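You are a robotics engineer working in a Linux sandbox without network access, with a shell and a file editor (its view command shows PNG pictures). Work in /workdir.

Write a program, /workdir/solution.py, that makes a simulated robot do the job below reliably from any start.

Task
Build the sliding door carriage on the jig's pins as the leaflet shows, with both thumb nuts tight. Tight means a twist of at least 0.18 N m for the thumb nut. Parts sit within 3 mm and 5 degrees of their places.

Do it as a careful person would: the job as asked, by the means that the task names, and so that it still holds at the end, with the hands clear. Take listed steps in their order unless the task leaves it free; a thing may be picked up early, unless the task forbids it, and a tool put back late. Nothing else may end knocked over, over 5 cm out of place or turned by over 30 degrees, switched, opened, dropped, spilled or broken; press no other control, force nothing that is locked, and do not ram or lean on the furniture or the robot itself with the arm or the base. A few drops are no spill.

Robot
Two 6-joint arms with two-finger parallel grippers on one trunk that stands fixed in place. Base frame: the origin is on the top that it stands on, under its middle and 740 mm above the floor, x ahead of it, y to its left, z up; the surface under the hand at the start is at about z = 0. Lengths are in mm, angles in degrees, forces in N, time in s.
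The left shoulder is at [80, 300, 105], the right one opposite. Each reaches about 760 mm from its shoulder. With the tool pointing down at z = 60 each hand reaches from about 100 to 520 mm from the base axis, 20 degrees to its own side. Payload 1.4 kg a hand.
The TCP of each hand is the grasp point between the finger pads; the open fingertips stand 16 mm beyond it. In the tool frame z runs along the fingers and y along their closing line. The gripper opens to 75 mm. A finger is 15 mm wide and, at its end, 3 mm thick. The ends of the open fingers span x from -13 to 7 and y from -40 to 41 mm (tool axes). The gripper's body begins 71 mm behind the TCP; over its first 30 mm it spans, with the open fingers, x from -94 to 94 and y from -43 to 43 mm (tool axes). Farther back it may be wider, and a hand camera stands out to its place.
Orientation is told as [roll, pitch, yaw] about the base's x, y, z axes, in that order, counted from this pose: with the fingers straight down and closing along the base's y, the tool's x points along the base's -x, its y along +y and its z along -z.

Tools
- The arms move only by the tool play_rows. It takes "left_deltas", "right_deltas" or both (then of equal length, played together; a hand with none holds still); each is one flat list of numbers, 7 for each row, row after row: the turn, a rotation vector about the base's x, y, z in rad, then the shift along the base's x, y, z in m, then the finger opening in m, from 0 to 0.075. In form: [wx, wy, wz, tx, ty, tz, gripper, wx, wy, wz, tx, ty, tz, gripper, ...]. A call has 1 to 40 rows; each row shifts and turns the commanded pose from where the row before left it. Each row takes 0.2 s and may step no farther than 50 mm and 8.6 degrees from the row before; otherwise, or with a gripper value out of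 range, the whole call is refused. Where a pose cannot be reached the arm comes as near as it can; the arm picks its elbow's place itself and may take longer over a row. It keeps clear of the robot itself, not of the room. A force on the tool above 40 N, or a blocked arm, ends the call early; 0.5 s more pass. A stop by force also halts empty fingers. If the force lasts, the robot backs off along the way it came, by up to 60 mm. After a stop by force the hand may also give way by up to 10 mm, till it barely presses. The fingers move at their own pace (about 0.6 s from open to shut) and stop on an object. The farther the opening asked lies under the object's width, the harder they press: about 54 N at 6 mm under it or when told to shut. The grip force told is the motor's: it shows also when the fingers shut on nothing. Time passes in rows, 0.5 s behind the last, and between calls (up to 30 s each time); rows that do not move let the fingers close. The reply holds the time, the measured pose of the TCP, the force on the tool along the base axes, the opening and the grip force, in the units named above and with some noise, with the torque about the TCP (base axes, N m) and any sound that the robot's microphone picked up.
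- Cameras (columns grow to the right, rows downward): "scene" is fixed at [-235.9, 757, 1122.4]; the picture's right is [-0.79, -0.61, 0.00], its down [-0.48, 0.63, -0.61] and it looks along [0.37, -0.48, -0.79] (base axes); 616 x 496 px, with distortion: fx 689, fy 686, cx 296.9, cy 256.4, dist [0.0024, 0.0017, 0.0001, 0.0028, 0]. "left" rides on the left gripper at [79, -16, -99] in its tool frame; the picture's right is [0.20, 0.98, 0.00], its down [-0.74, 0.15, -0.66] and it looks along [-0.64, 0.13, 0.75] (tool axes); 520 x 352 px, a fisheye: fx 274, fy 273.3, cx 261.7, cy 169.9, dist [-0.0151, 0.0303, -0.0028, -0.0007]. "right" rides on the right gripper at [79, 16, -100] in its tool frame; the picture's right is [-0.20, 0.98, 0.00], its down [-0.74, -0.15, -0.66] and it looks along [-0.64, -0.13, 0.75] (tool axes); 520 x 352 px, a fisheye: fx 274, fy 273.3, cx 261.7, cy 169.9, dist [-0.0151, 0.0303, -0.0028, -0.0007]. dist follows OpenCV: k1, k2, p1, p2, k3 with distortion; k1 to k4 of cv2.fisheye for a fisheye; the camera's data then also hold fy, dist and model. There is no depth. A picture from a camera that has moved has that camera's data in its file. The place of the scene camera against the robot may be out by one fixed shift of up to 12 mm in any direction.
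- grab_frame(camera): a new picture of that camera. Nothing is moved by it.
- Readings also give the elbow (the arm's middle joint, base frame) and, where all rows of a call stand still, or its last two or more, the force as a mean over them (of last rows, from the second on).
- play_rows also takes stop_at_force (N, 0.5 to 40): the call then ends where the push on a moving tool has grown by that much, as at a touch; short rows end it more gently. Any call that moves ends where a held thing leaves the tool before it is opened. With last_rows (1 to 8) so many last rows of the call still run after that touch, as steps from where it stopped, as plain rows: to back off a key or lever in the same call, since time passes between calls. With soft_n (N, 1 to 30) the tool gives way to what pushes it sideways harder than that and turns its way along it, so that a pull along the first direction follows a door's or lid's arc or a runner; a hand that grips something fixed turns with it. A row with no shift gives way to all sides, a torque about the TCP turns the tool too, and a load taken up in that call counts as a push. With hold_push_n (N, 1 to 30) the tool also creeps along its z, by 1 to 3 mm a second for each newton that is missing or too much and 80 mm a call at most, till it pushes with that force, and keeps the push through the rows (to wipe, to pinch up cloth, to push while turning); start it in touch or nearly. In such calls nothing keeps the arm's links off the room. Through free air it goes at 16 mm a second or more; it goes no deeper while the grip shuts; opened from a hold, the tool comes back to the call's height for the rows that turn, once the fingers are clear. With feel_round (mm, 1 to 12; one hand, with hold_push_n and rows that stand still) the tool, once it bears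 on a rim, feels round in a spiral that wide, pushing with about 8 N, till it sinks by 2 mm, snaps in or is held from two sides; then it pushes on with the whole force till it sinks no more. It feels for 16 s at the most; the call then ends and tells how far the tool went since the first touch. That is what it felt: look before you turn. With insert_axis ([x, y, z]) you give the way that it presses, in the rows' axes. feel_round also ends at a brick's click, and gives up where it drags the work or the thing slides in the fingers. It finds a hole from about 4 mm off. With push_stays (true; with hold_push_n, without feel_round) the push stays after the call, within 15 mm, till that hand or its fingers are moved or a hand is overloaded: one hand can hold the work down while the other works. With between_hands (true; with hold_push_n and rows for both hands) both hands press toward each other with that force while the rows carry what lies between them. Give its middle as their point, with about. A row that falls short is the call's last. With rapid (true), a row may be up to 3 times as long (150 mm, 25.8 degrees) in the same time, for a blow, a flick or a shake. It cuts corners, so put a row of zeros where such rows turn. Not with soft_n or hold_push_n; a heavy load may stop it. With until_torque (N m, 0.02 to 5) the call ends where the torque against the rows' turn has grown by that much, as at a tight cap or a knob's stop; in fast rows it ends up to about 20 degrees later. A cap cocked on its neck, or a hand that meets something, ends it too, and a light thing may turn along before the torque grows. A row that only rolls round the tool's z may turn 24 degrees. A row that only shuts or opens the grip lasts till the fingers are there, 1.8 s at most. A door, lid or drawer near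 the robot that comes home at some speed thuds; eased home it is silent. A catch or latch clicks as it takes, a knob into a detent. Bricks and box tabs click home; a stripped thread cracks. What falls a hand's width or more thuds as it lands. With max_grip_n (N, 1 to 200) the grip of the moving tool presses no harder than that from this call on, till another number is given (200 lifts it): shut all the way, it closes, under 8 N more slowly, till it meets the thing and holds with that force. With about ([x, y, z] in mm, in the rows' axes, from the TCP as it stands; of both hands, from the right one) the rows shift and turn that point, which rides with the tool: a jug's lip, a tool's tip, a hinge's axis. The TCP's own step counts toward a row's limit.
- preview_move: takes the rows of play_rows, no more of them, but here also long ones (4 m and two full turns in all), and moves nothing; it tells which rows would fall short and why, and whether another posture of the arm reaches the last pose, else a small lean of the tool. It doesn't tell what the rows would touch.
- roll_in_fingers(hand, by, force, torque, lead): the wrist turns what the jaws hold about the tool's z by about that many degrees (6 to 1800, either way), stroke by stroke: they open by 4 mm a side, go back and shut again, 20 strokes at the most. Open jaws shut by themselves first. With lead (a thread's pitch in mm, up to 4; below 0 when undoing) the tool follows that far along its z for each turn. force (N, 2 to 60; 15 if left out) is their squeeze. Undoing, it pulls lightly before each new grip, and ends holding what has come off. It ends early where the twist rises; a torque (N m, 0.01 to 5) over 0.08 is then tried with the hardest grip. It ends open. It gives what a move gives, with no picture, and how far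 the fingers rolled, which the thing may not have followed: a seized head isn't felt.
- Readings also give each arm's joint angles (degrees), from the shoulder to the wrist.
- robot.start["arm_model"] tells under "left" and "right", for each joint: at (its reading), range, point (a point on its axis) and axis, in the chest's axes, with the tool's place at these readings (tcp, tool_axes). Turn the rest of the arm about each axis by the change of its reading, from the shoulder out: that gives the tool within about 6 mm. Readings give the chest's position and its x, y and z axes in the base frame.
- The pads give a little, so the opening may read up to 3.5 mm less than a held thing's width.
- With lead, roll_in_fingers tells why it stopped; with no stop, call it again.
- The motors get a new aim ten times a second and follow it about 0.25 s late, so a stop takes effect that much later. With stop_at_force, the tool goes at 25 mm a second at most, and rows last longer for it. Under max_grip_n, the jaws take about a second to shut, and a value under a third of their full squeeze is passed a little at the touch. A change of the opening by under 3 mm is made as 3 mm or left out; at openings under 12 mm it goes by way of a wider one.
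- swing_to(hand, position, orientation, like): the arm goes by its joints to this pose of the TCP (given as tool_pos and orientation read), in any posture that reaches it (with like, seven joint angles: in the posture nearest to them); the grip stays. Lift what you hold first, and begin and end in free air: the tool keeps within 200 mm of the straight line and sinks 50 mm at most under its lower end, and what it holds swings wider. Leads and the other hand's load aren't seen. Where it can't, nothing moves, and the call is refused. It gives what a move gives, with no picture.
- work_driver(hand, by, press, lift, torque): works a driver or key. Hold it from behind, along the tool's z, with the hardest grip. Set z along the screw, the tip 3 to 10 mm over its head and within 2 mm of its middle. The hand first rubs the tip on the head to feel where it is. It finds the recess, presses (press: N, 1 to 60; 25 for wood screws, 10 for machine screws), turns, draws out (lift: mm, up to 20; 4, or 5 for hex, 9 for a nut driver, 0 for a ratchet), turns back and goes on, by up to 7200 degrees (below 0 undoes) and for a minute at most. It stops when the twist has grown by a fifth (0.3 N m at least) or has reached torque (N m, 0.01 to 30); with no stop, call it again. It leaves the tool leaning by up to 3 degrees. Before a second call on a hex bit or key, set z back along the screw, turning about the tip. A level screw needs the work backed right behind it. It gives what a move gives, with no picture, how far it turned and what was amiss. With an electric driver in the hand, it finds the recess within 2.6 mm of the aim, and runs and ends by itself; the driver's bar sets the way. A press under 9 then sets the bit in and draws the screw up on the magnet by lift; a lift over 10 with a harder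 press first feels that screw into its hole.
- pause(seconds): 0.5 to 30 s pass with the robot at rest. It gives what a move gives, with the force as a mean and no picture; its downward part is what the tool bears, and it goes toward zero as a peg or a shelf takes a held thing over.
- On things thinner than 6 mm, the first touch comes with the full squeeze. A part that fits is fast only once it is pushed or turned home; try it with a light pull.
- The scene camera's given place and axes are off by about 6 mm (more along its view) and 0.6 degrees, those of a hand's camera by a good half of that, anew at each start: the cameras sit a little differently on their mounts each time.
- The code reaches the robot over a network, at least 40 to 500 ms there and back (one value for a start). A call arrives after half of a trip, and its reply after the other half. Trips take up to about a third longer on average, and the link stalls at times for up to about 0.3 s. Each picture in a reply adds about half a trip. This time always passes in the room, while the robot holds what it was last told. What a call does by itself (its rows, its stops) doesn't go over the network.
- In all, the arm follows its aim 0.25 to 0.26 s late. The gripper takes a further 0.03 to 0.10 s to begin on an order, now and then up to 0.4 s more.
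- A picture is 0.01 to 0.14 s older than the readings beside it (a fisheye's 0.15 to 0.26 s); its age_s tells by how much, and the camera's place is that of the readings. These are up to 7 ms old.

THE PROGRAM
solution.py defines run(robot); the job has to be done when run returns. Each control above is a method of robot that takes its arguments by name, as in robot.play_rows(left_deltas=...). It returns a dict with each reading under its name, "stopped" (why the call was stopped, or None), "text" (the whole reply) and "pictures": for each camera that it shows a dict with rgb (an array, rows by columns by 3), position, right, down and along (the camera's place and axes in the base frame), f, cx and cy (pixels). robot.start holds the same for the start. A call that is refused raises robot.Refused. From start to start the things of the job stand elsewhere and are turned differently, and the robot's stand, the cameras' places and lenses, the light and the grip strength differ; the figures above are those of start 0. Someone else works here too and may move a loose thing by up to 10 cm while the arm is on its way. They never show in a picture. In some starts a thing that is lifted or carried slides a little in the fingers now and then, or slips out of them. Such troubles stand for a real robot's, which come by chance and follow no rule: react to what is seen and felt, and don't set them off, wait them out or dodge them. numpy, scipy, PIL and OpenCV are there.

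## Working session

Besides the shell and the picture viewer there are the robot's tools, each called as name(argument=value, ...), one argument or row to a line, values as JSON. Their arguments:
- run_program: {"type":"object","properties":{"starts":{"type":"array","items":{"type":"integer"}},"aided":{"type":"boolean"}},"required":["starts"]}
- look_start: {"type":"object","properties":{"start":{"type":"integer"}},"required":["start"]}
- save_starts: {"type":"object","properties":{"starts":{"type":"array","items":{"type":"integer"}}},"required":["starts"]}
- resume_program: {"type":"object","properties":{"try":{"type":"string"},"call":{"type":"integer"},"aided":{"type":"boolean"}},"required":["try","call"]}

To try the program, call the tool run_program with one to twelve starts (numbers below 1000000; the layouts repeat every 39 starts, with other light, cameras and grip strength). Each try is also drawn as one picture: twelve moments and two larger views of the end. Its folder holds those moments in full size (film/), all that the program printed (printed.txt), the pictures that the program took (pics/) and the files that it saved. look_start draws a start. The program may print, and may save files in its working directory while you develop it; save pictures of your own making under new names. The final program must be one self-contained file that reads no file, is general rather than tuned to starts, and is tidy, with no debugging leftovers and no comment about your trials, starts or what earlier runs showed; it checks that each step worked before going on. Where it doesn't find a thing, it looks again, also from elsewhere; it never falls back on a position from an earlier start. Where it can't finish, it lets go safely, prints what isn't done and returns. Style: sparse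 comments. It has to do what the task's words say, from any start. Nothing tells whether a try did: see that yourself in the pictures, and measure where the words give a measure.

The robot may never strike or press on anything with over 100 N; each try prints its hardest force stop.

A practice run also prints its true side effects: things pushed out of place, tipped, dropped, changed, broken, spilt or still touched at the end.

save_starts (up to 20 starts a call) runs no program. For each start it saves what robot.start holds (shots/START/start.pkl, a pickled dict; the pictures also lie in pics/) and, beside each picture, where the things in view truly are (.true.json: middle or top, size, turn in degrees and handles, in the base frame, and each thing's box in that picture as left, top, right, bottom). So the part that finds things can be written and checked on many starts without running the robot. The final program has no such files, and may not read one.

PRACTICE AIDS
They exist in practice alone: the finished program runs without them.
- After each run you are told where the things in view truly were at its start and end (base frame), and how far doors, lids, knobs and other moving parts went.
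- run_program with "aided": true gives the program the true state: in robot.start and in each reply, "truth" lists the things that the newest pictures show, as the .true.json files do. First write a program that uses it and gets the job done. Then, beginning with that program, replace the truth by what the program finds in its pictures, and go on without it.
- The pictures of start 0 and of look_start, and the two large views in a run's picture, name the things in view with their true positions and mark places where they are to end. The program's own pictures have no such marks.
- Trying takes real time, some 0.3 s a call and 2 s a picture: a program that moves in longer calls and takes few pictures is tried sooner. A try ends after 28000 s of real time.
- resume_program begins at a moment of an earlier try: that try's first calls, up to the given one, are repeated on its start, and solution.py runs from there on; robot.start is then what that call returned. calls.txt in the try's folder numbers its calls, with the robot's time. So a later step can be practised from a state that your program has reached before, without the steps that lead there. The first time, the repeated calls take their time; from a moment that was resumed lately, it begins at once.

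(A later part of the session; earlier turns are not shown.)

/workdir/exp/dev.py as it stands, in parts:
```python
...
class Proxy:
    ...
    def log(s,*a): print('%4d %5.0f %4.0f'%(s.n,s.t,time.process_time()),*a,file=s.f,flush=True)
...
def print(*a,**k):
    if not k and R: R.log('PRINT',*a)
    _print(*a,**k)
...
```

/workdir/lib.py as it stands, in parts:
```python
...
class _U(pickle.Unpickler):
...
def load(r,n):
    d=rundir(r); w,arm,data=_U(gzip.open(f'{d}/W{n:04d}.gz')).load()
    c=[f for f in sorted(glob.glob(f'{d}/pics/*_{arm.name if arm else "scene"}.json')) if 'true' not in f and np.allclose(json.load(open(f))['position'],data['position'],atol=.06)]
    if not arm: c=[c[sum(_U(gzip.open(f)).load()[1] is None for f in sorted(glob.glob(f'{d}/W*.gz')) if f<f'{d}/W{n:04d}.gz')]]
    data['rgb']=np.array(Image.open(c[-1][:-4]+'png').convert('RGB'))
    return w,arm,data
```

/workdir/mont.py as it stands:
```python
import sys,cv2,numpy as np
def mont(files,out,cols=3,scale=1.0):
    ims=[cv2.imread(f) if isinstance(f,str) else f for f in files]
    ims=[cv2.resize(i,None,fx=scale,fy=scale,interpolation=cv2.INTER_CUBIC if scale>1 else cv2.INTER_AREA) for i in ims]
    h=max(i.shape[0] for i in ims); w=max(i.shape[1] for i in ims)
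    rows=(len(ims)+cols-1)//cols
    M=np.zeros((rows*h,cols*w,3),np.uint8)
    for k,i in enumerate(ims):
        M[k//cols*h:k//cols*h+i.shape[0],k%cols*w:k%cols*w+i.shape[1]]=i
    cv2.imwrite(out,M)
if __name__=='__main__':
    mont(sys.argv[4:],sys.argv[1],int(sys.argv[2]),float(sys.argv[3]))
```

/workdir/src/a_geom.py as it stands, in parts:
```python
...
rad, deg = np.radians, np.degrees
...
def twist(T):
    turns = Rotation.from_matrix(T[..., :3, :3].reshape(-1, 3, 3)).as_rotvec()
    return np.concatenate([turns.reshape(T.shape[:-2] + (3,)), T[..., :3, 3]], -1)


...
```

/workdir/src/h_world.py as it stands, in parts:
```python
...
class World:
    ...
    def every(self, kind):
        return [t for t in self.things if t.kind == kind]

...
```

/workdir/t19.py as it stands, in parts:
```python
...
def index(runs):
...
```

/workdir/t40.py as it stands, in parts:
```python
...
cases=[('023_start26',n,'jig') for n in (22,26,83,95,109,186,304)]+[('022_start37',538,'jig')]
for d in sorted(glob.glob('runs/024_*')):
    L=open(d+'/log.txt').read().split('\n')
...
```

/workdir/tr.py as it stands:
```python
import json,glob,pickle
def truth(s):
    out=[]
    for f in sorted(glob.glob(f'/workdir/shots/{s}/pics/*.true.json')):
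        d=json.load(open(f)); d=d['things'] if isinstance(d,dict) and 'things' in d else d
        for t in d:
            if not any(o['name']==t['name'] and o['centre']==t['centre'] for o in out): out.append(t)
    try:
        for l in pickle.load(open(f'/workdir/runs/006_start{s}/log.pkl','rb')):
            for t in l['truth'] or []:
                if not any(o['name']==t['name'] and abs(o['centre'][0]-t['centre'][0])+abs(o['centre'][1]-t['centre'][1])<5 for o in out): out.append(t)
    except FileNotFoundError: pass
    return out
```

run_program(
  starts=[428,390,391,393,394,395,396,397],
)

```text
start 428: the program ran to its end; ended at 1513 s after 1021 calls; force stops 0; side effects: none; picture: runs/029_start428/film.png
truly, at the start (base frame, mm): carriage frame middle [427.0, 87.0, 22.0], turned 101.0 degrees; axle bush middle [702.0, 125.0, 10.0], turned -135.0 degrees; grooved door wheel middle [761.0, -47.0, 8.0], turned -102.0 degrees; axle bush middle [212.0, -38.0, 10.0], turned -82.0 degrees; grooved door wheel middle [329.0, 87.0, 8.0], turned 21.0 degrees; anti-jump block middle [113.0, -128.0, 9.0], turned 45.0 degrees; end buffer middle [14.0, -92.0, 9.0], turned 179.0 degrees; track wiper middle [516.0, -185.0, 9.0], turned -133.0 degrees; cover bar middle [192.0, 178.0, 9.0], turned -11.0 degrees; thumb nut middle [564.0, -108.0, 8.0], turned -76.0 degrees; thumb nut middle [204.0, -229.0, 8.0], turned -109.0 degrees; leaflet middle [454.0, -364.0, 133.0], turned -177.0 degrees
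truly, at the end (base frame, mm): carriage frame middle [370.0, -82.0, 40.0], turned 180.0 degrees; axle bush middle [413.0, -70.0, 35.0], turned -152.0 degrees; grooved door wheel middle [413.0, -70.0, 36.0], turned -55.0 degrees; axle bush middle [327.0, -70.0, 35.0], turned -113.0 degrees; grooved door wheel middle [327.0, -69.0, 36.0], turned -32.0 degrees; anti-jump block middle [370.0, -61.0, 35.0], turned 179.0 degrees; end buffer middle [284.0, -70.0, 35.0], turned 180.0 degrees; track wiper middle [453.0, -70.0, 35.0], turned 180.0 degrees; cover bar middle [370.0, -70.0, 53.0], turned 0.0 degrees; thumb nut middle [413.0, -70.0, 58.0], turned -92.0 degrees; thumb nut middle [327.0, -70.0, 58.0], turned -157.0 degrees; leaflet middle [454.0, -364.0, 133.0], turned -177.0 degrees

start 390: the program ran to its end; ended at 1349 s after 963 calls; force stops 0; side effects: none; picture: runs/029_start390/film.png
truly, at the start (base frame, mm): carriage frame middle [237.0, 432.0, 28.0], turned -28.0 degrees; axle bush middle [640.0, 270.0, 10.0], turned 88.0 degrees; grooved door wheel middle [364.0, 190.0, 8.0], turned -152.0 degrees; axle bush middle [487.0, -113.0, 10.0], turned -156.0 degrees; grooved door wheel middle [471.0, 38.0, 8.0], turned 27.0 degrees; anti-jump block middle [556.0, -276.0, 9.0], turned 83.0 degrees; end buffer middle [384.0, -340.0, 9.0], turned 161.0 degrees; track wiper middle [404.0, 260.0, 9.0], turned -68.0 degrees; cover bar middle [344.0, -182.0, 9.0], turned 138.0 degrees; thumb nut middle [499.0, 364.0, 8.0], turned 12.0 degrees; thumb nut middle [340.0, -439.0, 8.0], turned -144.0 degrees; leaflet middle [621.0, 17.0, 133.0], turned -90.0 degrees; taped screw carton middle [750.0, 560.0, 30.0], turned -84.0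 degrees
truly, at the end (base frame, mm): carriage frame middle [382.0, 20.0, 40.0], turned -90.0 degrees; grooved door wheel middle [371.0, 63.0, 36.0], turned -168.0 degrees; grooved door wheel middle [369.0, -23.0, 36.0], turned -33.0 degrees; anti-jump block middle [361.0, 20.0, 35.0], turned -90.0 degrees; end buffer middle [369.0, -65.0, 35.0], turned -91.0 degrees; track wiper middle [371.0, 104.0, 35.0], turned -91.0 degrees; cover bar middle [370.0, 20.0, 53.0], turned -91.0 degrees; thumb nut middle [370.0, 63.0, 58.0], turned -81.0 degrees; thumb nut middle [370.0, -23.0, 58.0], turned -25.0 degrees
Mishap while fitting the bush: the left arm was stopped: stopped in row 14 (left hand): the held thing left the tool; the commanded pose is now the measured one

start 391: the program ran to its end; ended at 1543 s after 1061 calls; force stops 0; side effects: none; picture: runs/029_start391/film.png
truly, at the start (base frame, mm): carriage frame middle [228.0, 293.0, 28.0], turned 25.0 degrees; axle bush middle [335.0, 112.0, 10.0], turned 178.0 degrees; grooved door wheel middle [476.0, 81.0, 8.0], turned 9.0 degrees; axle bush middle [571.0, -430.0, 10.0], turned -130.0 degrees; grooved door wheel middle [248.0, -537.0, 8.0], turned 142.0 degrees; anti-jump block middle [438.0, -290.0, 9.0], turned 51.0 degrees; end buffer middle [341.0, -441.0, 9.0], turned -95.0 degrees; track wiper middle [128.0, -5.0, 9.0], turned 13.0 degrees; cover bar middle [211.0, -135.0, 9.0], turned 139.0 degrees; thumb nut middle [526.0, 322.0, 8.0], turned -27.0 degrees; thumb nut middle [366.0, -492.0, 8.0], turned 74.0 degrees; taped screw carton middle [750.0, 460.0, 30.0], turned -84.0 degrees; leaflet middle [648.0, -69.0, 133.0], turned -84.0 degrees
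truly, at the end (base frame, mm): carriage frame middle [382.0, -79.0, 40.0], turned -90.0 degrees; grooved door wheel middle [370.0, -37.0, 36.0], turned -6.0 degrees; grooved door wheel middle [369.0, -122.0, 36.0], turned -116.0 degrees; anti-jump block middle [361.0, -79.0, 35.0], turned -91.0 degrees; end buffer middle [369.0, -165.0, 35.0], turned -90.0 degrees; track wiper middle [371.0, 4.0, 35.0], turned -91.0 degrees; cover bar middle [370.0, -80.0, 53.0], turned -91.0 degrees; thumb nut middle [370.0, -36.0, 58.0], turned -53.0 degrees; thumb nut middle [370.0, -122.0, 58.0], turned 91.0 degrees

start 393: the program ran to its end; ended at 1275 s after 894 calls; force stops 0; side effects: none; picture: runs/029_start393/film.png
truly, at the start (base frame, mm): carriage frame middle [232.0, 132.0, 22.0], turned 92.0 degrees; axle bush middle [423.0, 460.0, 10.0], turned 47.0 degrees; grooved door wheel middle [491.0, 388.0, 8.0], turned 107.0 degrees; axle bush middle [331.0, -320.0, 10.0], turned 50.0 degrees; grooved door wheel middle [326.0, -411.0, 8.0], turned -17.0 degrees; anti-jump block middle [380.0, -269.0, 9.0], turned 85.0 degrees; end buffer middle [380.0, -144.0, 9.0], turned -25.0 degrees; track wiper middle [308.0, 269.0, 9.0], turned -17.0 degrees; cover bar middle [215.0, -172.0, 10.0], turned 150.0 degrees; thumb nut middle [438.0, 211.0, 8.0], turned 47.0 degrees; thumb nut middle [281.0, -56.0, 8.0], turned -11.0 degrees; leaflet middle [626.0, 97.0, 133.0], turned -76.0 degrees
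truly, at the end (base frame, mm): carriage frame middle [382.0, 71.0, 40.0], turned -90.0 degrees; grooved door wheel middle [371.0, 114.0, 36.0], turned 49.0 degrees; grooved door wheel middle [369.0, 28.0, 36.0], turned 57.0 degrees; anti-jump block middle [361.0, 71.0, 35.0], turned -91.0 degrees; end buffer middle [369.0, -15.0, 35.0], turned -91.0 degrees; track wiper middle [371.0, 154.0, 35.0], turned -90.0 degrees; cover bar middle [370.0, 70.0, 53.0], turned 90.0 degrees; thumb nut middle [370.0, 28.0, 58.0], turned -132.0 degrees; thumb nut middle [370.0, 114.0, 58.0], turned -5.0 degrees

start 394: the program ran to its end; ended at 1476 s after 988 calls; force stops 0; side effects: none; picture: runs/029_start394/film.png
truly, at the start (base frame, mm): carriage frame middle [222.0, -151.0, 22.0], turned 60.0 degrees; axle bush middle [460.0, -18.0, 10.0], turned 3.0 degrees; grooved door wheel middle [533.0, 176.0, 8.0], turned -68.0 degrees; axle bush middle [457.0, -80.0, 10.0], turned -89.0 degrees; grooved door wheel middle [237.0, -304.0, 8.0], turned -91.0 degrees; anti-jump block middle [356.0, -553.0, 9.0], turned 77.0 degrees; end buffer middle [448.0, -325.0, 9.0], turned 146.0 degrees; track wiper middle [233.0, 300.0, 9.0], turned -92.0 degrees; cover bar middle [510.0, -485.0, 9.0], turned 177.0 degrees; thumb nut middle [308.0, 61.0, 8.0], turned -8.0 degrees; thumb nut middle [469.0, -163.0, 8.0], turned 149.0 degrees; leaflet middle [608.0, -89.0, 133.0], turned -89.0 degrees; taped screw carton middle [750.0, 410.0, 30.0], turned -84.0 degrees
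truly, at the end (base frame, mm): carriage frame middle [382.0, -129.0, 40.0], turned -90.0 degrees; axle bush middle [369.0, -172.0, 35.0], turned 33.0 degrees; grooved door wheel middle [370.0, -87.0, 36.0], turned -69.0 degrees; axle bush middle [370.0, -86.0, 35.0], turned -59.0 degrees; grooved door wheel middle [369.0, -173.0, 36.0], turned -77.0 degrees; anti-jump block middle [361.0, -129.0, 35.0], turned -90.0 degrees; end buffer middle [369.0, -215.0, 35.0], turned -91.0 degrees; track wiper middle [371.0, -46.0, 35.0], turned -90.0 degrees; cover bar middle [370.0, -129.0, 53.0], turned -90.0 degrees; thumb nut middle [370.0, -172.0, 58.0], turned -104.0 degrees; thumb nut middle [370.0, -86.0, 58.0], turned 175.0 degrees

start 395: the program ran to its end; ended at 1470 s after 959 calls; force stops 0; side effects: none; picture: runs/029_start395/film.png
truly, at the start (base frame, mm): carriage frame middle [319.0, 405.0, 22.0], turned -176.0 degrees; axle bush middle [283.0, 21.0, 10.0], turned -72.0 degrees; grooved door wheel middle [493.0, 232.0, 8.0], turned 54.0 degrees; axle bush middle [218.0, -70.0, 10.0], turned -105.0 degrees; grooved door wheel middle [352.0, -401.0, 8.0], turned 177.0 degrees; anti-jump block middle [338.0, -213.0, 9.0], turned -115.0 degrees; end buffer middle [541.0, -346.0, 9.0], turned -75.0 degrees; track wiper middle [433.0, 135.0, 9.0], turned 64.0 degrees; cover bar middle [157.0, -187.0, 9.0], turned 173.0 degrees; thumb nut middle [295.0, 154.0, 8.0], turned 39.0 degrees; thumb nut middle [476.0, -76.0, 8.0], turned 17.0 degrees; leaflet middle [660.0, -31.0, 133.0], turned -90.0 degrees; taped screw carton middle [750.0, 510.0, 30.0], turned -84.0 degrees
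truly, at the end (base frame, mm): carriage frame middle [382.0, -30.0, 40.0], turned -90.0 degrees; grooved door wheel middle [370.0, 14.0, 36.0], turned -35.0 degrees; grooved door wheel middle [369.0, -72.0, 36.0], turned -110.0 degrees; anti-jump block middle [361.0, -29.0, 35.0], turned -90.0 degrees; end buffer middle [369.0, -115.0, 35.0], turned -91.0 degrees; track wiper middle [370.0, 54.0, 35.0], turned -89.0 degrees; cover bar middle [370.0, -29.0, 53.0], turned -91.0 degrees; thumb nut middle [370.0, 13.0, 58.0], turned -63.0 degrees; thumb nut middle [370.0, -73.0, 58.0], turned 121.0 degrees

start 396: the program ran to its end; ended at 1902 s after 1052 calls; force stops 0; side effects: none; picture: runs/029_start396/film.png
truly, at the start (base frame, mm): carriage frame middle [142.0, 127.0, 22.0], turned -155.0 degrees; axle bush middle [281.0, 60.0, 10.0], turned 107.0 degrees; grooved door wheel middle [220.0, 324.0, 8.0], turned -45.0 degrees; axle bush middle [191.0, -263.0, 10.0], turned -174.0 degrees; grooved door wheel middle [538.0, -285.0, 8.0], turned 21.0 degrees; anti-jump block middle [372.0, -283.0, 9.0], turned 176.0 degrees; end buffer middle [366.0, -154.0, 9.0], turned -132.0 degrees; track wiper middle [399.0, 381.0, 9.0], turned -36.0 degrees; cover bar middle [151.0, -68.0, 9.0], turned 90.0 degrees; thumb nut middle [436.0, -170.0, 8.0], turned 145.0 degrees; thumb nut middle [326.0, -378.0, 8.0], turned 79.0 degrees; leaflet middle [588.0, 69.0, 133.0], turned -95.0 degrees
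truly, at the end (base frame, mm): carriage frame middle [382.0, 20.0, 40.0], turned -90.0 degrees; grooved door wheel middle [370.0, 62.0, 36.0], turned -115.0 degrees; grooved door wheel middle [369.0, -23.0, 36.0], turned 125.0 degrees; anti-jump block middle [361.0, 20.0, 35.0], turned -90.0 degrees; end buffer middle [370.0, -66.0, 35.0], turned -90.0 degrees; track wiper middle [369.0, 103.0, 35.0], turned -90.0 degrees; cover bar middle [370.0, 19.0, 53.0], turned 90.0 degrees; thumb nut middle [370.0, 63.0, 58.0], turned 163.0 degrees; thumb nut middle [370.0, -23.0, 58.0], turned 18.0 degrees
Mishap while fitting the nut: the left arm was stopped: stopped in row 7 (left hand): the held thing left the tool; the commanded pose is now the measured one
Mishap while tightening the nuts: the left arm was stopped: stopped in row 28 (left hand): the held thing left the tool; the commanded pose is now the measured one
Mishap while tightening the nuts: the left arm was stopped: stopped in row 14 (left hand): the held thing left the tool; the commanded pose is now the measured one
Mishap while tightening the nuts: the left arm was stopped: stopped in row 14 (left hand): the held thing left the tool; the commanded pose is now the measured one
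Mishap while tightening the nuts: the left arm was stopped: stopped in row 14 (left hand): the held thing left the tool; the commanded pose is now the measured one
Mishap while tightening the nuts: the left arm was stopped: stopped in row 14 (left hand): the held thing left the tool; the commanded pose is now the measured one
Mishap while tightening the nuts: the left arm was stopped: stopped in row 13 (left hand): the held thing left the tool; the commanded pose is now the measured one
Mishap while tightening the nuts: the left arm was stopped: stopped in row 14 (left hand): the held thing left the tool; the commanded pose is now the measured one
Mishap while tightening the nuts: the left arm was stopped: stopped in row 12 (left hand): the held thing left the tool; the commanded pose is now the measured one
Stopped (too many mishaps). Not done: tightening the nuts.

start 397: the program ran to its end; ended at 1369 s after 901 calls; force stops 0; side effects: none; picture: runs/029_start397/film.png
truly, at the start (base frame, mm): carriage frame middle [297.0, 332.0, 32.0], turned -22.0 degrees; axle bush middle [485.0, 8.0, 10.0], turned 64.0 degrees; grooved door wheel middle [337.0, 487.0, 8.0], turned -145.0 degrees; axle bush middle [488.0, 138.0, 10.0], turned -11.0 degrees; grooved door wheel middle [394.0, -125.0, 8.0], turned -135.0 degrees; anti-jump block middle [313.0, -90.0, 9.0], turned 126.0 degrees; end buffer middle [122.0, -179.0, 9.0], turned -178.0 degrees; track wiper middle [500.0, 337.0, 9.0], turned -4.0 degrees; cover bar middle [190.0, 55.0, 9.0], turned -7.0 degrees; thumb nut middle [244.0, 114.0, 8.0], turned 80.0 degrees; thumb nut middle [492.0, 263.0, 8.0], turned 132.0 degrees; leaflet middle [655.0, 12.0, 133.0], turned -94.0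 degrees
truly, at the end (base frame, mm): carriage frame middle [382.0, 71.0, 40.0], turned -90.0 degrees; grooved door wheel middle [370.0, 114.0, 36.0], turned 124.0 degrees; grooved door wheel middle [369.0, 28.0, 36.0], turned -105.0 degrees; anti-jump block middle [361.0, 71.0, 35.0], turned -90.0 degrees; end buffer middle [369.0, -15.0, 35.0], turned -90.0 degrees; track wiper middle [371.0, 154.0, 35.0], turned -90.0 degrees; cover bar middle [370.0, 71.0, 53.0], turned -91.0 degrees; thumb nut middle [370.0, 28.0, 58.0], turned 3.0 degrees; thumb nut middle [370.0, 114.0, 58.0], turned 71.0 degrees
Mishap while fitting the wheel: the grip missed
```

```bash
cd /workdir; grep -n "CHECKPOINT\|TIGHT" runs/029_start396/log.txt | tail -5; awk '/CHECKPOINT tighten/{f=1} f' runs/029_start396/log.txt | grep -v descended | cut -c1-190 | awk '/STOP/&&!s{s=NR} {L[NR]=$0} END{for(i=(s>30?s-30:1);i<=s+45;i++)print L[i]}'
```

```text
559:1015  1816   79 CHECKPOINT nut
567:1026  1842   83 CHECKPOINT tighten
568:1026  1842   83 CHECKPOINT nut
576:1038  1869   86 CHECKPOINT tighten
577:1038  1869   86 CHECKPOINT nut
 870  1456   64   REFIT frame [-0.46 -1.35 -0.36] [ 1.    1.13 -2.08]
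 870  1456   64 look l jig:0.84 fra:0.89 bar:0.00 blo:0.31 wip:0.50 nut:0.82 
 873  1468   64   grip 20.0 -> 26.2 [-0.1  0.  -0.4] 50.0
 875  1477   64   grip 37.0 -> 37.4 [ 1.3 -1.1  0.7] 0.1
 878  1479   64 look l jig:0.85 fra:0.86 bar:0.00 blo:0.36 wip:0.50 nut:0.88 
 881  1491   64   grip 20.0 -> 26.2 [ 0.1  0.4 -0.5] 49.8
 883  1500   64   grip 37.0 -> 37.1 [-0.4 -0.9  0.2] 0.0
 886  1502   65 look l jig:0.84 fra:0.88 bar:0.00 blo:0.29 wip:0.31 nut:0.82 
 890  1516   65   grip 20.0 -> 26.2 [-0.6 -0.2  0.4] 49.9
 892  1524   65   grip 37.0 -> 37.1 [ 0.1 -1.1  0.2] 0.1
 895  1527   65 look l jig:0.83 fra:0.81 bar:0.00 blo:0.29 wip:0.38 nut:0.86 
 899  1539   65   grip 20.0 -> 26.2 [-0.9  0.  -0.5] 50.3
 901  1548   65   grip 37.0 -> 37.1 [ 0.6  0.6 -0.4] 0.1
 904  1550   65 look l jig:0.85 fra:0.89 bar:0.00 blo:0.00 wip:0.00 nut:0.90 
 908  1563   65   grip 20.0 -> 26.2 [ 1.3 -0.5  0. ] 50.3
 910  1572   65   grip 37.0 -> 37.4 [-1.2  0.2 -0.2] 0.0
 913  1575   66 look l jig:0.83 fra:0.90 bar:0.00 blo:0.39 wip:0.00 nut:0.86 
 917  1588   66   grip 20.0 -> 26.5 [ 0.2 -1.3  1.1] 50.1
 919  1597   66   grip 37.0 -> 37.4 [ 1.1 -0.2  1.4] 0.1
 922  1599   66 look l jig:0.82 fra:0.88 bar:0.00 blo:0.31 wip:0.30 nut:0.82 
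 926  1612   66   grip 20.0 -> 26.5 [-2.4  1.4 -0.7] 49.9
 928  1621   66   grip 37.0 -> 37.4 [ 1.1 -1.1  1.4] 0.0
 931  1623   67 look l jig:0.83 fra:0.91 bar:0.00 blo:0.00 wip:0.36 nut:0.82 
 935  1636   67   grip 20.0 -> 26.5 [ 1.2 -0.3  1. ] 49.9
 937  1645   67   grip 37.0 -> 37.4 [ 0.1 -1.2 -0.4] 0.0
 940  1647   67 look l jig:0.82 fra:0.88 bar:0.00 blo:0.33 wip:0.28 nut:0.79 
 946  1662   67   grip 20.0 -> 26.5 [-2.1  1.7 -0.4] 50.3
 948  1672   67   grip 37.0 -> 37.4 [-0.3 -0.2  0.8] 0.1
 951  1674   67 look l jig:0.82 fra:0.92 bar:0.00 blo:0.30 wip:0.00 nut:0.81 
 957  1689   67   grip 20.0 -> 26.5 [0.2 0.  0.1] 50.2
 958  1696   67    STOP play_rows stopped in row 28 (left hand): the held thing left the tool; the commanded pose is now the measured one []
 958  1696   67 PRINT Mishap while tightening the nuts: the left arm was stopped: stopped in row 28 (left hand): the held thing left the tool; the commanded pose is now the measured one
 959  1698   67 CHECKPOINT tighten
 959  1698   67 CHECKPOINT nut
 959  1698   70 strokes left 238 tilt 0
 962  1712   70   grip 37.0 -> 37.1 [-0.6 -0.2  0.3] 0.1
 965  1714   70 look l jig:0.89 bar:0.78 blo:0.44 wip:0.46 whe:0.45 nut:0.77 lea:0.95 
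 969  1720   70   grip 20.0 -> 26.9 [-2.   1.  -0.6] 50.7
 970  1724   70    STOP play_rows stopped in row 14 (left hand): the held thing left the tool; the commanded pose is now the measured one []
 970  1724   70 PRINT Mishap while tightening the nuts: the left arm was stopped: stopped in row 14 (left hand): the held thing left the tool; the commanded pose is now the measured one
 971  1726   70 CHECKPOINT tighten
 971  1726   70 CHECKPOINT nut
 971  1726   73 strokes left 238 tilt 0
 974  1738   73   grip 37.0 -> 37.1 [-1.1 -0.5 -0.6] 0.1
 977  1740   73 look l jig:0.91 bar:0.78 blo:0.62 wip:0.00 whe:0.53 nut:0.74 lea:0.95 
 981  1747   73   grip 20.0 -> 26.9 [ 0.9 -0.8  1.5] 50.6
 982  1751   73    STOP play_rows stopped in row 14 (left hand): the held thing left the tool; the commanded pose is now the measured one []
 982  1751   73 PRINT Mishap while tightening the nuts: the left arm was stopped: stopped in row 14 (left hand): the held thing left the tool; the commanded pose is now the measured one
 983  1753   73 CHECKPOINT tighten
 983  1753   73 CHECKPOINT nut
 983  1753   76 strokes left 238 tilt 0
 986  1765   76   grip 37.0 -> 37.1 [ 0.4  0.7 -0.1] 0.0
 989  1767   76 look l jig:0.90 bar:0.81 blo:0.58 wip:0.00 whe:0.50 nut:0.78 lea:0.95 
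 999  1781   76   grip 20.0 -> 26.9 [ 0.5 -0.3  0.5] 50.5
1000  1784   76    STOP play_rows stopped in row 14 (left hand): the held thing left the tool; the commanded pose is now the measured one []
1000  1784   76 PRINT Mishap while tightening the nuts: the left arm was stopped: stopped in row 14 (left hand): the held thing left the tool; the commanded pose is now the measured one
1001  1786   76 CHECKPOINT tighten
1001  1786   76 CHECKPOINT nut
1001  1786   79 strokes left 238 tilt 0
1004  1799   79   grip 37.0 -> 37.1 [-1.5  0.2  0.2] 0.0
1007  1801   79 look l jig:0.90 bar:0.78 blo:0.70 wip:0.00 whe:0.40 nut:0.75 lea:0.95 
1013  1810   79   grip 20.0 -> 26.9 [ 0.6 -0.9  1.2] 50.3
1014  1814   79    STOP play_rows stopped in row 14 (left hand): the held thing left the tool; the commanded pose is now the measured one []
1014  1814   79 PRINT Mishap while tightening the nuts: the left arm was stopped: stopped in row 14 (left hand): the held thing left the tool; the commanded pose is now the measured one
1015  1816   79 CHECKPOINT tighten
1015  1816   79 CHECKPOINT nut
1015  1816   82 strokes left 238 tilt 0
1018  1828   82   grip 37.0 -> 37.1 [-1.1  0.6 -0.1] 0.0
1021  1830   83 look l jig:0.91 bar:0.82 blo:0.72 wip:0.00 whe:0.64 nut:0.75 lea:0.95 
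1024  1836   83   grip 20.0 -> 26.9 [ 2.4 -1.3 -0.2] 50.6
1025  1840   83    STOP play_rows stopped in row 13 (left hand): the held thing left the tool; the commanded pose is now the measured one []
1025  1840   83 PRINT Mishap while tightening the nuts: the left arm was stopped: stopped in row 13 (left hand): the held thing left the tool; the commanded pose is now the measured one
1026  1842   83 CHECKPOINT tighten
1026  1842   83 CHECKPOINT nut
1026  1842   85 strokes left 238 tilt 0
1029  1854   85   grip 37.0 -> 37.1 [-0.8 -0.5 -0.6] 0.1
```

```bash
cd /workdir && awk '/CHECKPOINT nut/{f=1} f' runs/029_start396/log.txt | grep "PUT\|TIGHT\|strokes\|PRINT\|torque\|grip 20\|REFIT\|homed" | cut -c1-130 | head -50; cd runs/029_start396; python3 ../../mont.py ../../v/m.png 2 0.8 L0870.jpg L0951.jpg L0965.jpg L1021.jpg
```

```text
 525   826   44   grip 20.0 -> 26.9 [ 0.3 -0.6  2.5] 50.8
 550   862   45 homed -0.0
 555   867   45 PUT nut [43.37  0.2  38.1 ] tilt 0.1 yaw 60.0
 571   891   46   grip 20.0 -> 26.9 [-0.1  0.   1.4] 50.6
 583   914   47 homed -0.4
 585   919   47 PUT nut [176.15  96.     0.  ] tilt 0.0 yaw 105.0
 602   952   48   grip 20.0 -> 26.2 [ 0.3 -0.3  0.2] 49.9
 603   954   48 PRINT Mishap while fitting the nut: the left arm was stopped: stopped in row 7 (left hand): the held thing left th
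 624   984   52   grip 20.0 -> 26.5 [-0.5  0.1  0.5] 50.7
 651  1022   53 homed 0.1
 656  1028   54 PUT nut [-42.77   0.    38.09] tilt 0.0 yaw 45.0
 656  1028   56 strokes right 231 tilt 8
 669  1062   57   grip 20.0 -> 26.2 [-0.3 -0.3  0. ] 50.0
 680  1088   57   grip 20.0 -> 26.5 [-1.1  0.3  0.1] 50.5
 687  1110   58   grip 20.0 -> 26.9 [0.8 0.5 0.8] 50.1
 699  1138   58   grip 20.0 -> 26.5 [1.1 1.7 2.1] 50.0
 715  1171   58   grip 20.0 -> 26.2 [-0.4 -0.7  0.7] 49.8
 726  1198   59   grip 20.0 -> 26.5 [-0.6 -0.5  0.2] 50.1
 738  1225   59   grip 20.0 -> 26.9 [-0.2  0.   0.1] 50.9
 746  1248   59   grip 20.0 -> 26.2 [ 0.4 -0.1 -0.2] 50.6
 758  1276   60   grip 20.0 -> 26.2 [-0.7 -1.3  0. ] 50.9
 797  1336   60   grip 20.0 -> 26.9 [0.  0.7 0.3] 50.4
 829  1380   60    torque [ 0.22 -0.22  0.28] [0.2 0.6 1. ]
 830  1381   60    torque [ 0.27 -0.24  0.28] [-1.3 -1.6  0.1]
 841  1401   60   grip 20.0 -> 26.9 [ 0.6  0.2 -0.5] 50.0
 843  1404   60    torque [-0.24  0.26  0.29] [1.  1.6 1.7]
 844  1405   60    torque [0.01 0.03 0.44] [-1.  -1.3  0.4]
 849  1411   61 TIGHT [array([42.78, -0.1 , 31.34]), array([-43.19,   0.11,  38.7 ])]
 849  1411   63 strokes left 224 tilt 0
 865  1445   63   grip 20.0 -> 26.2 [-1.2  1.1  0.1] 49.6
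 870  1456   64   REFIT frame [-0.46 -1.35 -0.36] [ 1.    1.13 -2.08]
 873  1468   64   grip 20.0 -> 26.2 [-0.1  0.  -0.4] 50.0
 881  1491   64   grip 20.0 -> 26.2 [ 0.1  0.4 -0.5] 49.8
 890  1516   65   grip 20.0 -> 26.2 [-0.6 -0.2  0.4] 49.9
 899  1539   65   grip 20.0 -> 26.2 [-0.9  0.  -0.5] 50.3
 908  1563   65   grip 20.0 -> 26.2 [ 1.3 -0.5  0. ] 50.3
 917  1588   66   grip 20.0 -> 26.5 [ 0.2 -1.3  1.1] 50.1
 926  1612   66   grip 20.0 -> 26.5 [-2.4  1.4 -0.7] 49.9
 935  1636   67   grip 20.0 -> 26.5 [ 1.2 -0.3  1. ] 49.9
 946  1662   67   grip 20.0 -> 26.5 [-2.1  1.7 -0.4] 50.3
 957  1689   67   grip 20.0 -> 26.5 [0.2 0.  0.1] 50.2
 958  1696   67 PRINT Mishap while tightening the nuts: the left arm was stopped: stopped in row 28 (left hand): the held thing le
 959  1698   70 strokes left 238 tilt 0
 969  1720   70   grip 20.0 -> 26.9 [-2.   1.  -0.6] 50.7
 970  1724   70 PRINT Mishap while tightening the nuts: the left arm was stopped: stopped in row 14 (left hand): the held thing le
 971  1726   73 strokes left 238 tilt 0
 981  1747   73   grip 20.0 -> 26.9 [ 0.9 -0.8  1.5] 50.6
 982  1751   73 PRINT Mishap while tightening the nuts: the left arm was stopped: stopped in row 14 (left hand): the held thing le
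 983  1753   76 strokes left 238 tilt 0
 999  1781   76   grip 20.0 -> 26.9 [ 0.5 -0.3  0.5] 50.5
```

View /workdir/v/m.png

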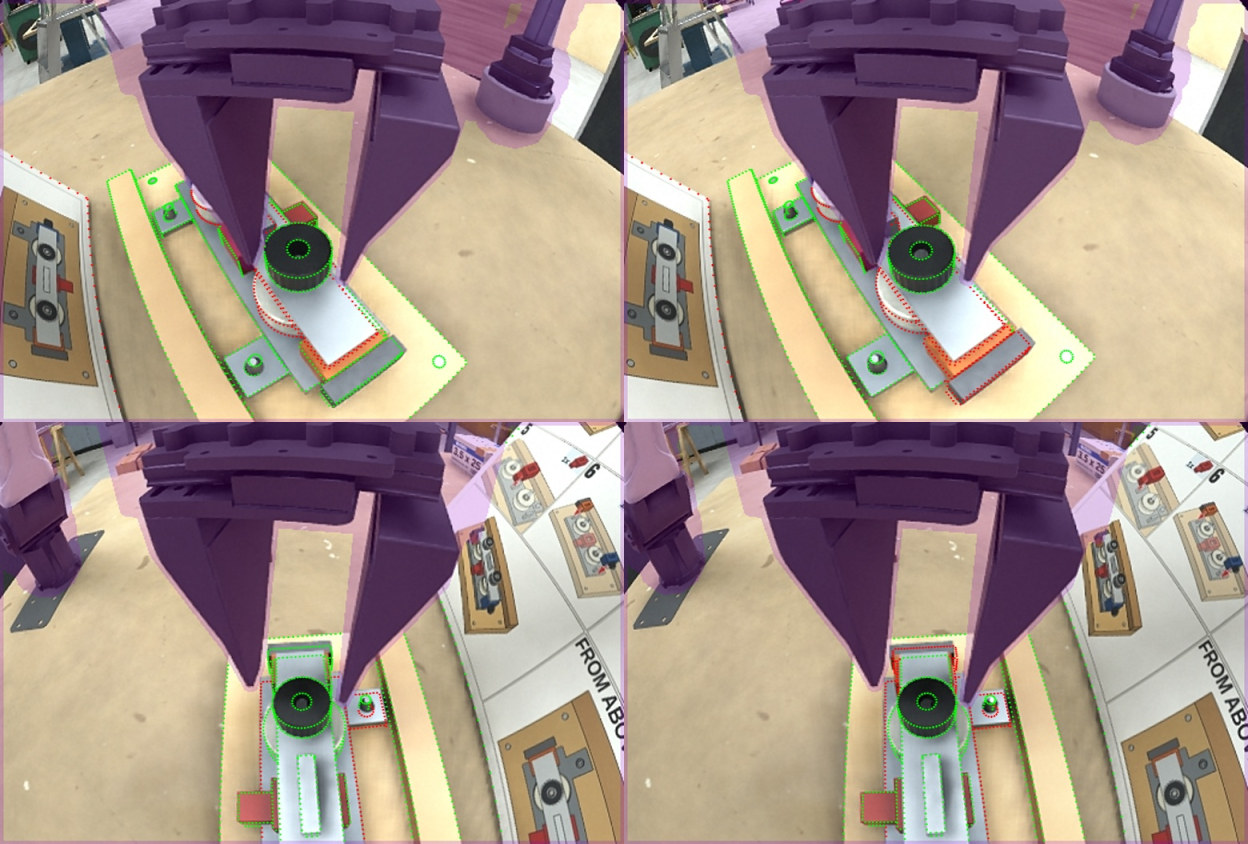

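```bash
cd /workdir; grep -c SOUND runs/029_start396/log.txt; grep SOUND runs/029_start396/log.txt | cut -c1-150| tail -3; grep -l until_torque exp/* old/* old/*/* *.py 2>/dev/null; cat > t44.py <<'E'
from lib import *
for f in sorted(glob.glob('runs/029_start396/W*.gz')):
    n=int(f[-7:-3])
    if n<845 or n>1000: continue
    w,arm,_=_U(gzip.open(f)).load()
    print(n,arm and arm.name,'frame',w.every('frame')[0].T[:3,3],deg(twist(w.every('frame')[0].T)[:3]),'bar',w.every('bar')[0].T[:3,3],'nuts',np.array([t.T[2,3] for t in w.every('nut')]))
E
export OMP_NUM_THREADS=1 OPENBLAS_NUM_THREADS=1; python3 t44.py; cat src/e_belief.py | sed -n 1,211p | grep -v '^$'
```

```text
0
exp/n1.py
# ---------------------------------------------------------------- estimation
class Belief:
    """Kalman filter over the errors of all links; each link keeps its own mean."""
    def __init__(self):
        self.links, self.P = [], np.zeros((0, 0))
    def add(self, link):
        self.links.append(link)
        self.P = np.pad(self.P, (0, 6))
        return slice(len(self.P) - 6, len(self.P))
    def fade(self, slot, keep, variances):
        self.P[slot] *= keep
        self.P[:, slot] *= keep
        self.P[slot, slot] += np.diag(variances) if np.ndim(variances) == 1 else variances
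    def relate(self, frame, link):
        """The link's pose in another's frame or the room's, with its Jacobian and covariance."""
        T = link.pose()
        J = adjoint(inv(T)) @ (link.jacobian() - (frame.jacobian() if frame else 0))
        return inv(frame.pose()) @ T if frame else T, J, J @ self.P @ J.T
    def update(self, J, S, change, information=None):
        """Takes up a fitted change of a pose whose prior covariance was S."""
        G = self.P @ J.T
        for link, step in zip(self.links, (G @ np.linalg.solve(S, change)).reshape(-1, 6)):
            link.correct(step)
        if information is not None:
            self.P -= G @ np.linalg.solve(np.eye(6) + information @ S, information) @ G.T
            self.P = (self.P + self.P.T) / 2
class Link:
    """An uncertain pose that rides on its parent, or stands in the room."""
    def __init__(self, belief, parent, T, variances):
        self.belief, self.slot = belief, belief.add(self)
        self.reset(parent, T, variances)
    def reset(self, parent, T, variances):
        self.parent, self.T = parent, T
        self.belief.fade(self.slot, 0, variances)
    def loosen(self, variances):
        self.belief.fade(self.slot, 1, variances)
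    def pose(self):
        return self.parent.pose() @ self.T if self.parent else self.T
    def motions(self):
        return adjoint(self.pose())
    def jacobian(self):
        J = self.parent.jacobian() if self.parent else np.zeros((6, len(self.belief.P)))
        J[:, self.slot] += self.motions()
        return J
    def correct(self, step):
        self.T = self.T @ nudge(step)
class Joints(Link):
    """The tool's pose by the joints, whose readings are off by fixed amounts."""
    ERRORS = rad([0.6, 1.0, 0.8, 2.5, 2.0, 3.2]) ** 2
    def __init__(self, belief, stand, chain):
        super().__init__(belief, stand, None, self.ERRORS)
        self.chain, self.read, self.offsets = chain, chain.zero, np.zeros(6)
    def ground(self):
        return self.parent.pose() @ shift(*-self.chain.base)
    def pose(self):
        return self.ground() @ self.chain.tool(self.read + self.offsets)
    def motions(self):
        return adjoint(self.ground()) @ self.chain.jacobian(self.read + self.offsets)
    def correct(self, step):
        self.offsets = self.offsets + step
class Thing(Link):
    def __init__(self, belief, kind, T, variances, parent=None):
        super().__init__(belief, parent, T, variances)
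        self.kind, self.shape = kind, SHAPES[kind]
        self.doubts, self.failures, self.sure, self.fallen = 0, [], False, False
def root(S):
    w, V = np.linalg.eigh(S)
    return V * np.sqrt(np.maximum(w, 0))
class Sight:
    """Fits a shape to a picture. Poses are in the camera's frame."""
    FLOOR = np.diag(spread(0.08, 0.05, 0.08, 0.12))
    def __init__(self, picture, shape, others=()):
        self.picture, self.shape, self.others = picture, shape, others
    def unobstructed(self, T, P):
        ok = self.picture.clear(self.picture.project(apply(T, P)))
        for shape, To in self.others:
            ok[ok] = ~shape.hides(apply(inv(To) @ T, P[ok]), inv(To)[:3, 3])
        return ok
    def share(self, T):
        """How much of the shape's top is in view."""
        return self.unobstructed(T, np.vstack(list(self.shape.patches.values()))).mean()
    def size(self, T):
        return self.shape.radius * self.picture.f[0] / norm(apply(T, self.shape.centre))
    def edges(self, T):
        E = self.shape.outline(inv(T)[:3, 3])
        E = E[self.unobstructed(T, E[:, 0] + 0.15 * E[:, 2])]
        rays = unit(E[:, 0] - inv(T)[:3, 3])
        return E[norm(np.cross(rays, E[:, 1]), axis=1) > 0.35, :2]
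    def doubt(self, T, S):
        """By how many pixels the shape may be out."""
        J = self.picture.sensitivity(T, self.shape.skin[::1 + len(self.shape.skin) // 30])
        return np.sqrt(np.median(np.einsum("nia,ab,nib->n", J, S, J)))
    def disparity(self, A, B):
        """By how many pixels a good part of the edges differ between two poses."""
        P, tangents = np.swapaxes(self.edges(A), 0, 1)
        uv, n, _ = self.picture.trace(A, P, tangents)
        return np.percentile(np.abs(((self.picture.project(apply(B, P)) - uv) * n).sum(1)), 85)
    def search(self, T, S):
        """A rough fit from far off: ever closer rounds of random trials."""
        picture, L = self.picture, root(S)
        doubt, z = self.doubt(T, S), rng.standard_normal((1500, 6)) * 1.3
        best = z[0] = np.zeros(6)
        for blur in [b for b in (6, 4, 2.5, 2.5, 1.5, 1.2) if b < max(doubt / 2, 1.6)]:
            Tb = T @ nudge(L @ best)
            E = self.edges(Tb)
            if len(E) < 12:
                break
            P, tangents = np.swapaxes(E[::1 + len(E) // 130], 0, 1)
            _, n, weight = picture.trace(Tb, P, tangents)
            poses = T @ nudge(z @ L.T)
            score = picture.lookup(picture.ridges(blur), picture.project(apply(poses, P)),
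                                   0.1, (direction(n),)) @ weight / weight.sum()
            order = np.argsort(0.006 * (z * z).sum(1) - score - 0.7 * self.colouring(poses, Tb))
            best, J = z[order[0]], picture.sensitivity(Tb, P).reshape(-1, 6) @ L
            step = root(np.linalg.inv(4 * np.eye(6) + J.T @ J / len(P) / (0.45 * blur) ** 2))
            z = z[order[(60 * rng.random(600) ** 2).astype(int)]] + rng.standard_normal((600, 6)) @ step.T
            z[0] = best
        return T @ nudge(L @ best)
    def colouring(self, poses, T):
        """How well the poses put the shape's colours on the picture's, from 0 to 1."""
        total, count = 0, 1
        for name, P in self.shape.patches.items():
            P = P[self.unobstructed(T, P)] if name in COLOURS else []
            if len(P):
                uv = self.picture.project(apply(poses, P[::1 + len(P) // 60]))
                total += len(P) * self.picture.lookup(self.picture.colour(name), uv, 0.3).mean(-1)
                count += len(P)
        return total / count
    def refine(self, T0, S, T, reach):
        """Pulls the shape's edges onto the picture's; gives pose, information and support."""
        picture, information, support = self.picture, np.zeros((6, 6)), 0.0
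        reaches = [r for r in (5, 3.5, 2.5) if r <= reach] + [2, 1.5, 1.5]
        for i, r in enumerate(reaches):
            if i % 3 == 0:
                P, tangents = np.swapaxes(self.edges(T), 0, 1)
                if len(P) < 12:
                    return T, np.zeros((6, 6)), 0.0
                uv, n, scale = picture.trace(T, P, tangents)
                low, high = self._windows(uv, n)
                length = np.minimum(scale * self.shape.step, 8) * ramp(np.minimum(-low, high), 0.3, 1.5)
            uv, n, _ = picture.trace(T, P, tangents)
            offset, contrast = picture.find_edges(uv, n, r, low, high)
            J = np.einsum("ni,nia->na", n, picture.sensitivity(T, P))
            off, step = twist(inv(T0) @ T), np.zeros(6)
            for _ in range(3):
                w = length / 4 * ramp(contrast, 2, 14) / (1 + ((offset - J @ step) / (0.3 * r)) ** 2)
                information = J.T @ (J * w[:, None])
                step = np.linalg.solve(S @ information + np.eye(6), S @ J.T @ (w * offset) - off)
            T = T @ nudge(step)
            hits = ramp(contrast, 2, 6) * ramp(np.abs(offset - J @ step), 1.0, 0.6)
            support = hits @ length / (length.sum() + 10)
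        return T, information, support
    @staticmethod
    def _windows(uv, n):
        """Each edge point may look half way to the next edge that runs beside it."""
        near = cKDTree(uv).query(uv, min(30, len(uv)))[1]
        d = uv[near] - uv[:, None]
        s = (d * n[:, None]).sum(2)
        t = np.abs(d[..., 0] * n[:, None, 1] - d[..., 1] * n[:, None, 0])
        rival = (t < 4) & (np.abs((n[near] * n[:, None]).sum(2)) > 0.8) & (np.abs(s) > 0.3 + 0.3 * t)
        return np.where(rival & (s < 0), s, -99).max(1) / 2, np.where(rival & (s > 0), s, 99).min(1) / 2
    def fit(self, T0, S):
        doubt = self.doubt(T0, S)
        fits = [self.refine(T0, S, T0, 2 * doubt)] if doubt < 5 else []
        if not fits or fits[0][2] < (0.85 if doubt > 2 else 0.6) and doubt > 1:
            fits.append(self.refine(T0, S, self.search(T0, S), 2 * doubt))
        return max(fits, key=lambda f: f[2])Traceback (most recent call last):
  File "/workdir/t44.py", line 5, in <module>
    w,arm,_=_U(gzip.open(f)).load()
            ^^
NameError: name '_U' is not defined
```

```bash
cd /workdir && sed -i 's/^from lib import \*/from lib import *\nfrom lib import _U/' t44.py; export OMP_NUM_THREADS=1 OPENBLAS_NUM_THREADS=1; python3 t44.py; grep -n until_torque exp/n1.py | cut -c1-220; for d in runs/02[2-49]_*; do echo -n "$(grep -c 'REFIT frame' $d/log.txt)/$(grep -c 'REFIT jig' $d/log.txt) "; done; echo; grep -H "REFIT \(frame\|jig\)" runs/029_*/log.txt | cut -c6-120
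```

```text
849 right frame [  0.29 -10.56  18.42] [-0.08  0.06  0.05] bar [-0.36 -0.25 26.6 ] nuts [31.  38.7]
857 left frame [  0.29 -10.56  18.42] [-0.09  0.06  0.04] bar [-0.37 -0.23 26.58] nuts [31.34 38.7 ]
870 left frame [  0.29 -10.55  18.42] [-0.09  0.06  0.04] bar [-0.35 -0.22 26.56] nuts [31.34 37.91]
878 left frame [ 1.55 -9.34 15.67] [ 0.4  -1.11 -0.29] bar [-0.32 -0.23 26.58] nuts [31.36 40.63]
886 left frame [ 1.38 -9.51 15.65] [ 0.24 -1.15 -0.2 ] bar [-0.31 -0.23 26.58] nuts [31.36 40.11]
895 left frame [ 1.27 -9.63 15.68] [ 0.13 -1.19 -0.14] bar [-0.3  -0.23 26.58] nuts [31.37 39.56]
904 left frame [ 1.17 -9.69 15.72] [ 0.05 -1.22 -0.1 ] bar [-0.3  -0.23 26.58] nuts [31.37 38.82]
913 left frame [ 1.13 -9.7  15.71] [ 0.01 -1.24 -0.07] bar [-0.3  -0.23 26.58] nuts [31.37 37.91]
922 left frame [ 1.08 -9.7  15.75] [-0.05 -1.24 -0.07] bar [-0.29 -0.24 26.59] nuts [31.37 36.82]
931 left frame [ 1.04 -9.72 15.81] [-0.1  -1.24 -0.07] bar [-0.29 -0.24 26.59] nuts [31.38 36.28]
940 left frame [ 1.02 -9.74 15.84] [-0.15 -1.26 -0.06] bar [-0.3  -0.24 26.58] nuts [31.37 35.7 ]
951 left frame [ 0.96 -9.73 15.93] [-0.17 -1.24 -0.06] bar [-0.3  -0.24 26.59] nuts [31.37 34.48]
965 left frame [ 0.94 -9.73 15.97] [-0.22 -1.23 -0.06] bar [-0.3  -0.24 26.59] nuts [31.38 34.19]
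977 left frame [ 0.9  -9.72 16.  ] [-0.15 -1.21 -0.07] bar [-0.31 -0.25 26.6 ] nuts [31.39 34.42]
989 left frame [ 0.87 -9.75 15.97] [-0.05 -1.21 -0.08] bar [-0.3  -0.27 26.6 ] nuts [31.39 34.32]
21:    sweep(-rad(80),h-3,h-3,until_torque=0.3)
30:        sweep(-rad(210),h,h-0.7,until_torque=0.3)
0/0 0/0 0/0 0/0 0/0 0/0 0/0 0/0 0/0 0/0 0/0 0/0 0/0 0/0 0/0 0/0 5/4 1/3 2/1 2/2 2/1 3/0 0/0 0/0 0/0 1/0 0/0 0/0 1/0 1/0 0/1 0/0 
029_start391/log.txt: 362   510   41   REFIT frame [-0.8  -0.41 -0.32] [-1.9   0.24  1.22]
029_start395/log.txt: 130   215   21   REFIT frame [-0.27 -0.02  0.08] [-1.62 -0.05  0.41]
029_start396/log.txt: 870  1456   64   REFIT frame [-0.46 -1.35 -0.36] [ 1.    1.13 -2.08]
029_start397/log.txt: 386   536   42   REFIT jig [-0.47 -0.04 -0.09] [1.7  0.87 0.43]
```

```bash
cd /workdir && cat > t45.py <<'E'
from lib import *
from lib import _U
import re
for d in sorted(glob.glob('runs/029_*')+glob.glob('runs/024_*')):
    for l in open(d+'/log.txt'):
        if 'REFIT frame' in l:
            n=int(l.split()[0]); Ws=sorted(glob.glob(d+'/W*.gz')); i=Ws.index(d+'/W%04d.gz'%n)
            out=[]
            for f in (Ws[i],Ws[i+1],Ws[-1]):
                w,arm,_=_U(gzip.open(f)).load(); F=w.every('frame')[0]
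                out.append(np.r_[F.T[:3,3],deg(twist(F.T)[:3])].round(1))
                if f==Ws[i]: kids=[t.kind[:3] for t in w.things if t.parent is F]; on=F.parent.kind if isinstance(F.parent,Thing) else F.parent
            print(d[5:],n,len(kids),'jig' if on=='jig' else 'OFF',*out)
E
export OMP_NUM_THREADS=1 OPENBLAS_NUM_THREADS=1; python3 t45.py; cd runs/029_start391;  ls L03[4-7]*; python3 ../../mont.py ../../v/m.png 2 0.8 $(ls L0*.jpg | awk '$0<"L0362.jpg"' | tail -1) L0362.jpg
```

```text
024_start26 71 0 OFF [ -0.9   0.1  17.5   0.1 179.9  -0.2] [   0.    -0.2   16.3   -0.3 -179.6    0.2] [ -0.7 -10.1  18.1   0.2   0.1  -0.6]
024_start26 242 3 jig [  0.3 -10.5  18.3  -0.1  -0.   -0. ] [ -2.1 -16.   22.5  -1.5   0.7   0.7] [ -0.7 -10.1  18.1   0.2   0.1  -0.6]
024_start26 250 3 jig [ -2.1 -16.   22.5  -1.5   0.7   0.7] [  0.2 -10.2  17.9   0.    0.   -0. ] [ -0.7 -10.1  18.1   0.2   0.1  -0.6]
024_start26 334 4 jig [  0.3 -10.   17.8   0.2   0.   -0.1] [  0.7 -10.9  18.3  -0.3   0.2   0.4] [ -0.7 -10.1  18.1   0.2   0.1  -0.6]
024_start26 922 10 jig [  0.3 -10.6  18.1  -0.1   0.1   0.1] [ -0.7 -10.1  18.1   0.2   0.1  -0.6] [ -0.7 -10.1  18.1   0.2   0.1  -0.6]
024_start31 912 10 jig [  0.3 -10.3  18.1   0.   -0.1  -0.1] [ -0.9 -10.4  18.9  -0.4   0.3  -0.3] [ -0.7 -10.4  18.7  -0.4   0.1  -0.4]
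024_start32 245 3 jig [  0.2 -10.2  18.1   0.   -0.2  -0.3] [ 0.2 -9.9 17.9  0.4  0.1 -0. ] [ -0.2 -10.2  18.2   0.3  -0.   -0.2]
024_start32 565 9 jig [  0.1 -10.5  18.3   0.2  -0.1  -0.2] [ -0.4 -10.4  17.9   0.    0.1  -0.1] [ -0.2 -10.2  18.2   0.3  -0.   -0.2]
024_start33 60 0 OFF [  -0.8    0.1   17.5   -0.1 -179.6    0.1] [   0.1   -0.1   18.9   -0.1 -179.8   -0.2] [ 0.  -9.8 18.8 -0.3  0.1 -0.5]
024_start33 912 10 jig [  0.5 -10.2  18.3  -0.1  -0.   -0.2] [-0.1 -9.7 19.  -0.3  0.3 -0.5] [ 0.  -9.8 18.8 -0.3  0.1 -0.5]
024_start34 781 10 jig [  0.4 -10.1  18.4   0.1   0.    0.1] [ -0.1 -10.   18.5   0.9  -0.1  -1. ] [-0.7 -9.8 18.6 -0.1  0.2 -0.4]
024_start34 795 10 jig [ -0.1 -10.   18.6   0.6   0.   -1. ] [-0.9 -9.9 19.  -0.4  0.3 -0.2] [-0.7 -9.8 18.6 -0.1  0.2 -0.4]
024_start35 94 0 OFF [  -0.6   -0.2   18.2 -179.3   -0.4    0.1] [  -0.9   -0.2   23.4 -179.6    0.1   -1.7] [-0.1 -9.9 18.4  0.3  0.2 -0.2]
024_start35 447 7 jig [  0.3 -10.3  18.2   0.1   0.2   0.1] [  0.9 -10.3  17.2   0.6   1.    0.7] [-0.1 -9.9 18.4  0.3  0.2 -0.2]
024_start35 558 9 jig [  0.5 -10.2  18.2   0.2   0.8   0.4] [-0.  -9.9 19.7  0.   0.6  0.3] [-0.1 -9.9 18.4  0.3  0.2 -0.2]
029_start391 362 4 jig [ -0.3 -10.3  18.2   0.    0.1  -0. ] [ -1.9 -10.1  19.2  -0.7  -0.4  -0.2] [ -1.  -10.1  18.5  -0.1  -0.3  -0.2]
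029_start395 130 0 jig [  0.1 -10.5  18.3   0.1  -0.1  -0.1] [ -0.9 -10.6  18.9  -0.3  -0.1  -0.1] [  0.1 -10.5  18.3   0.   -0.   -0.1]
029_start396 870 10 jig [  0.3 -10.6  18.4  -0.1   0.1   0. ] [ 1.5 -9.3 15.7  0.4 -1.1 -0.3] [ 0.8 -9.8 16.   0.1 -1.2 -0.1]
L0342.jpg
L0346.jpg
L0356.jpg
L0362.jpg
L0368.jpg
```

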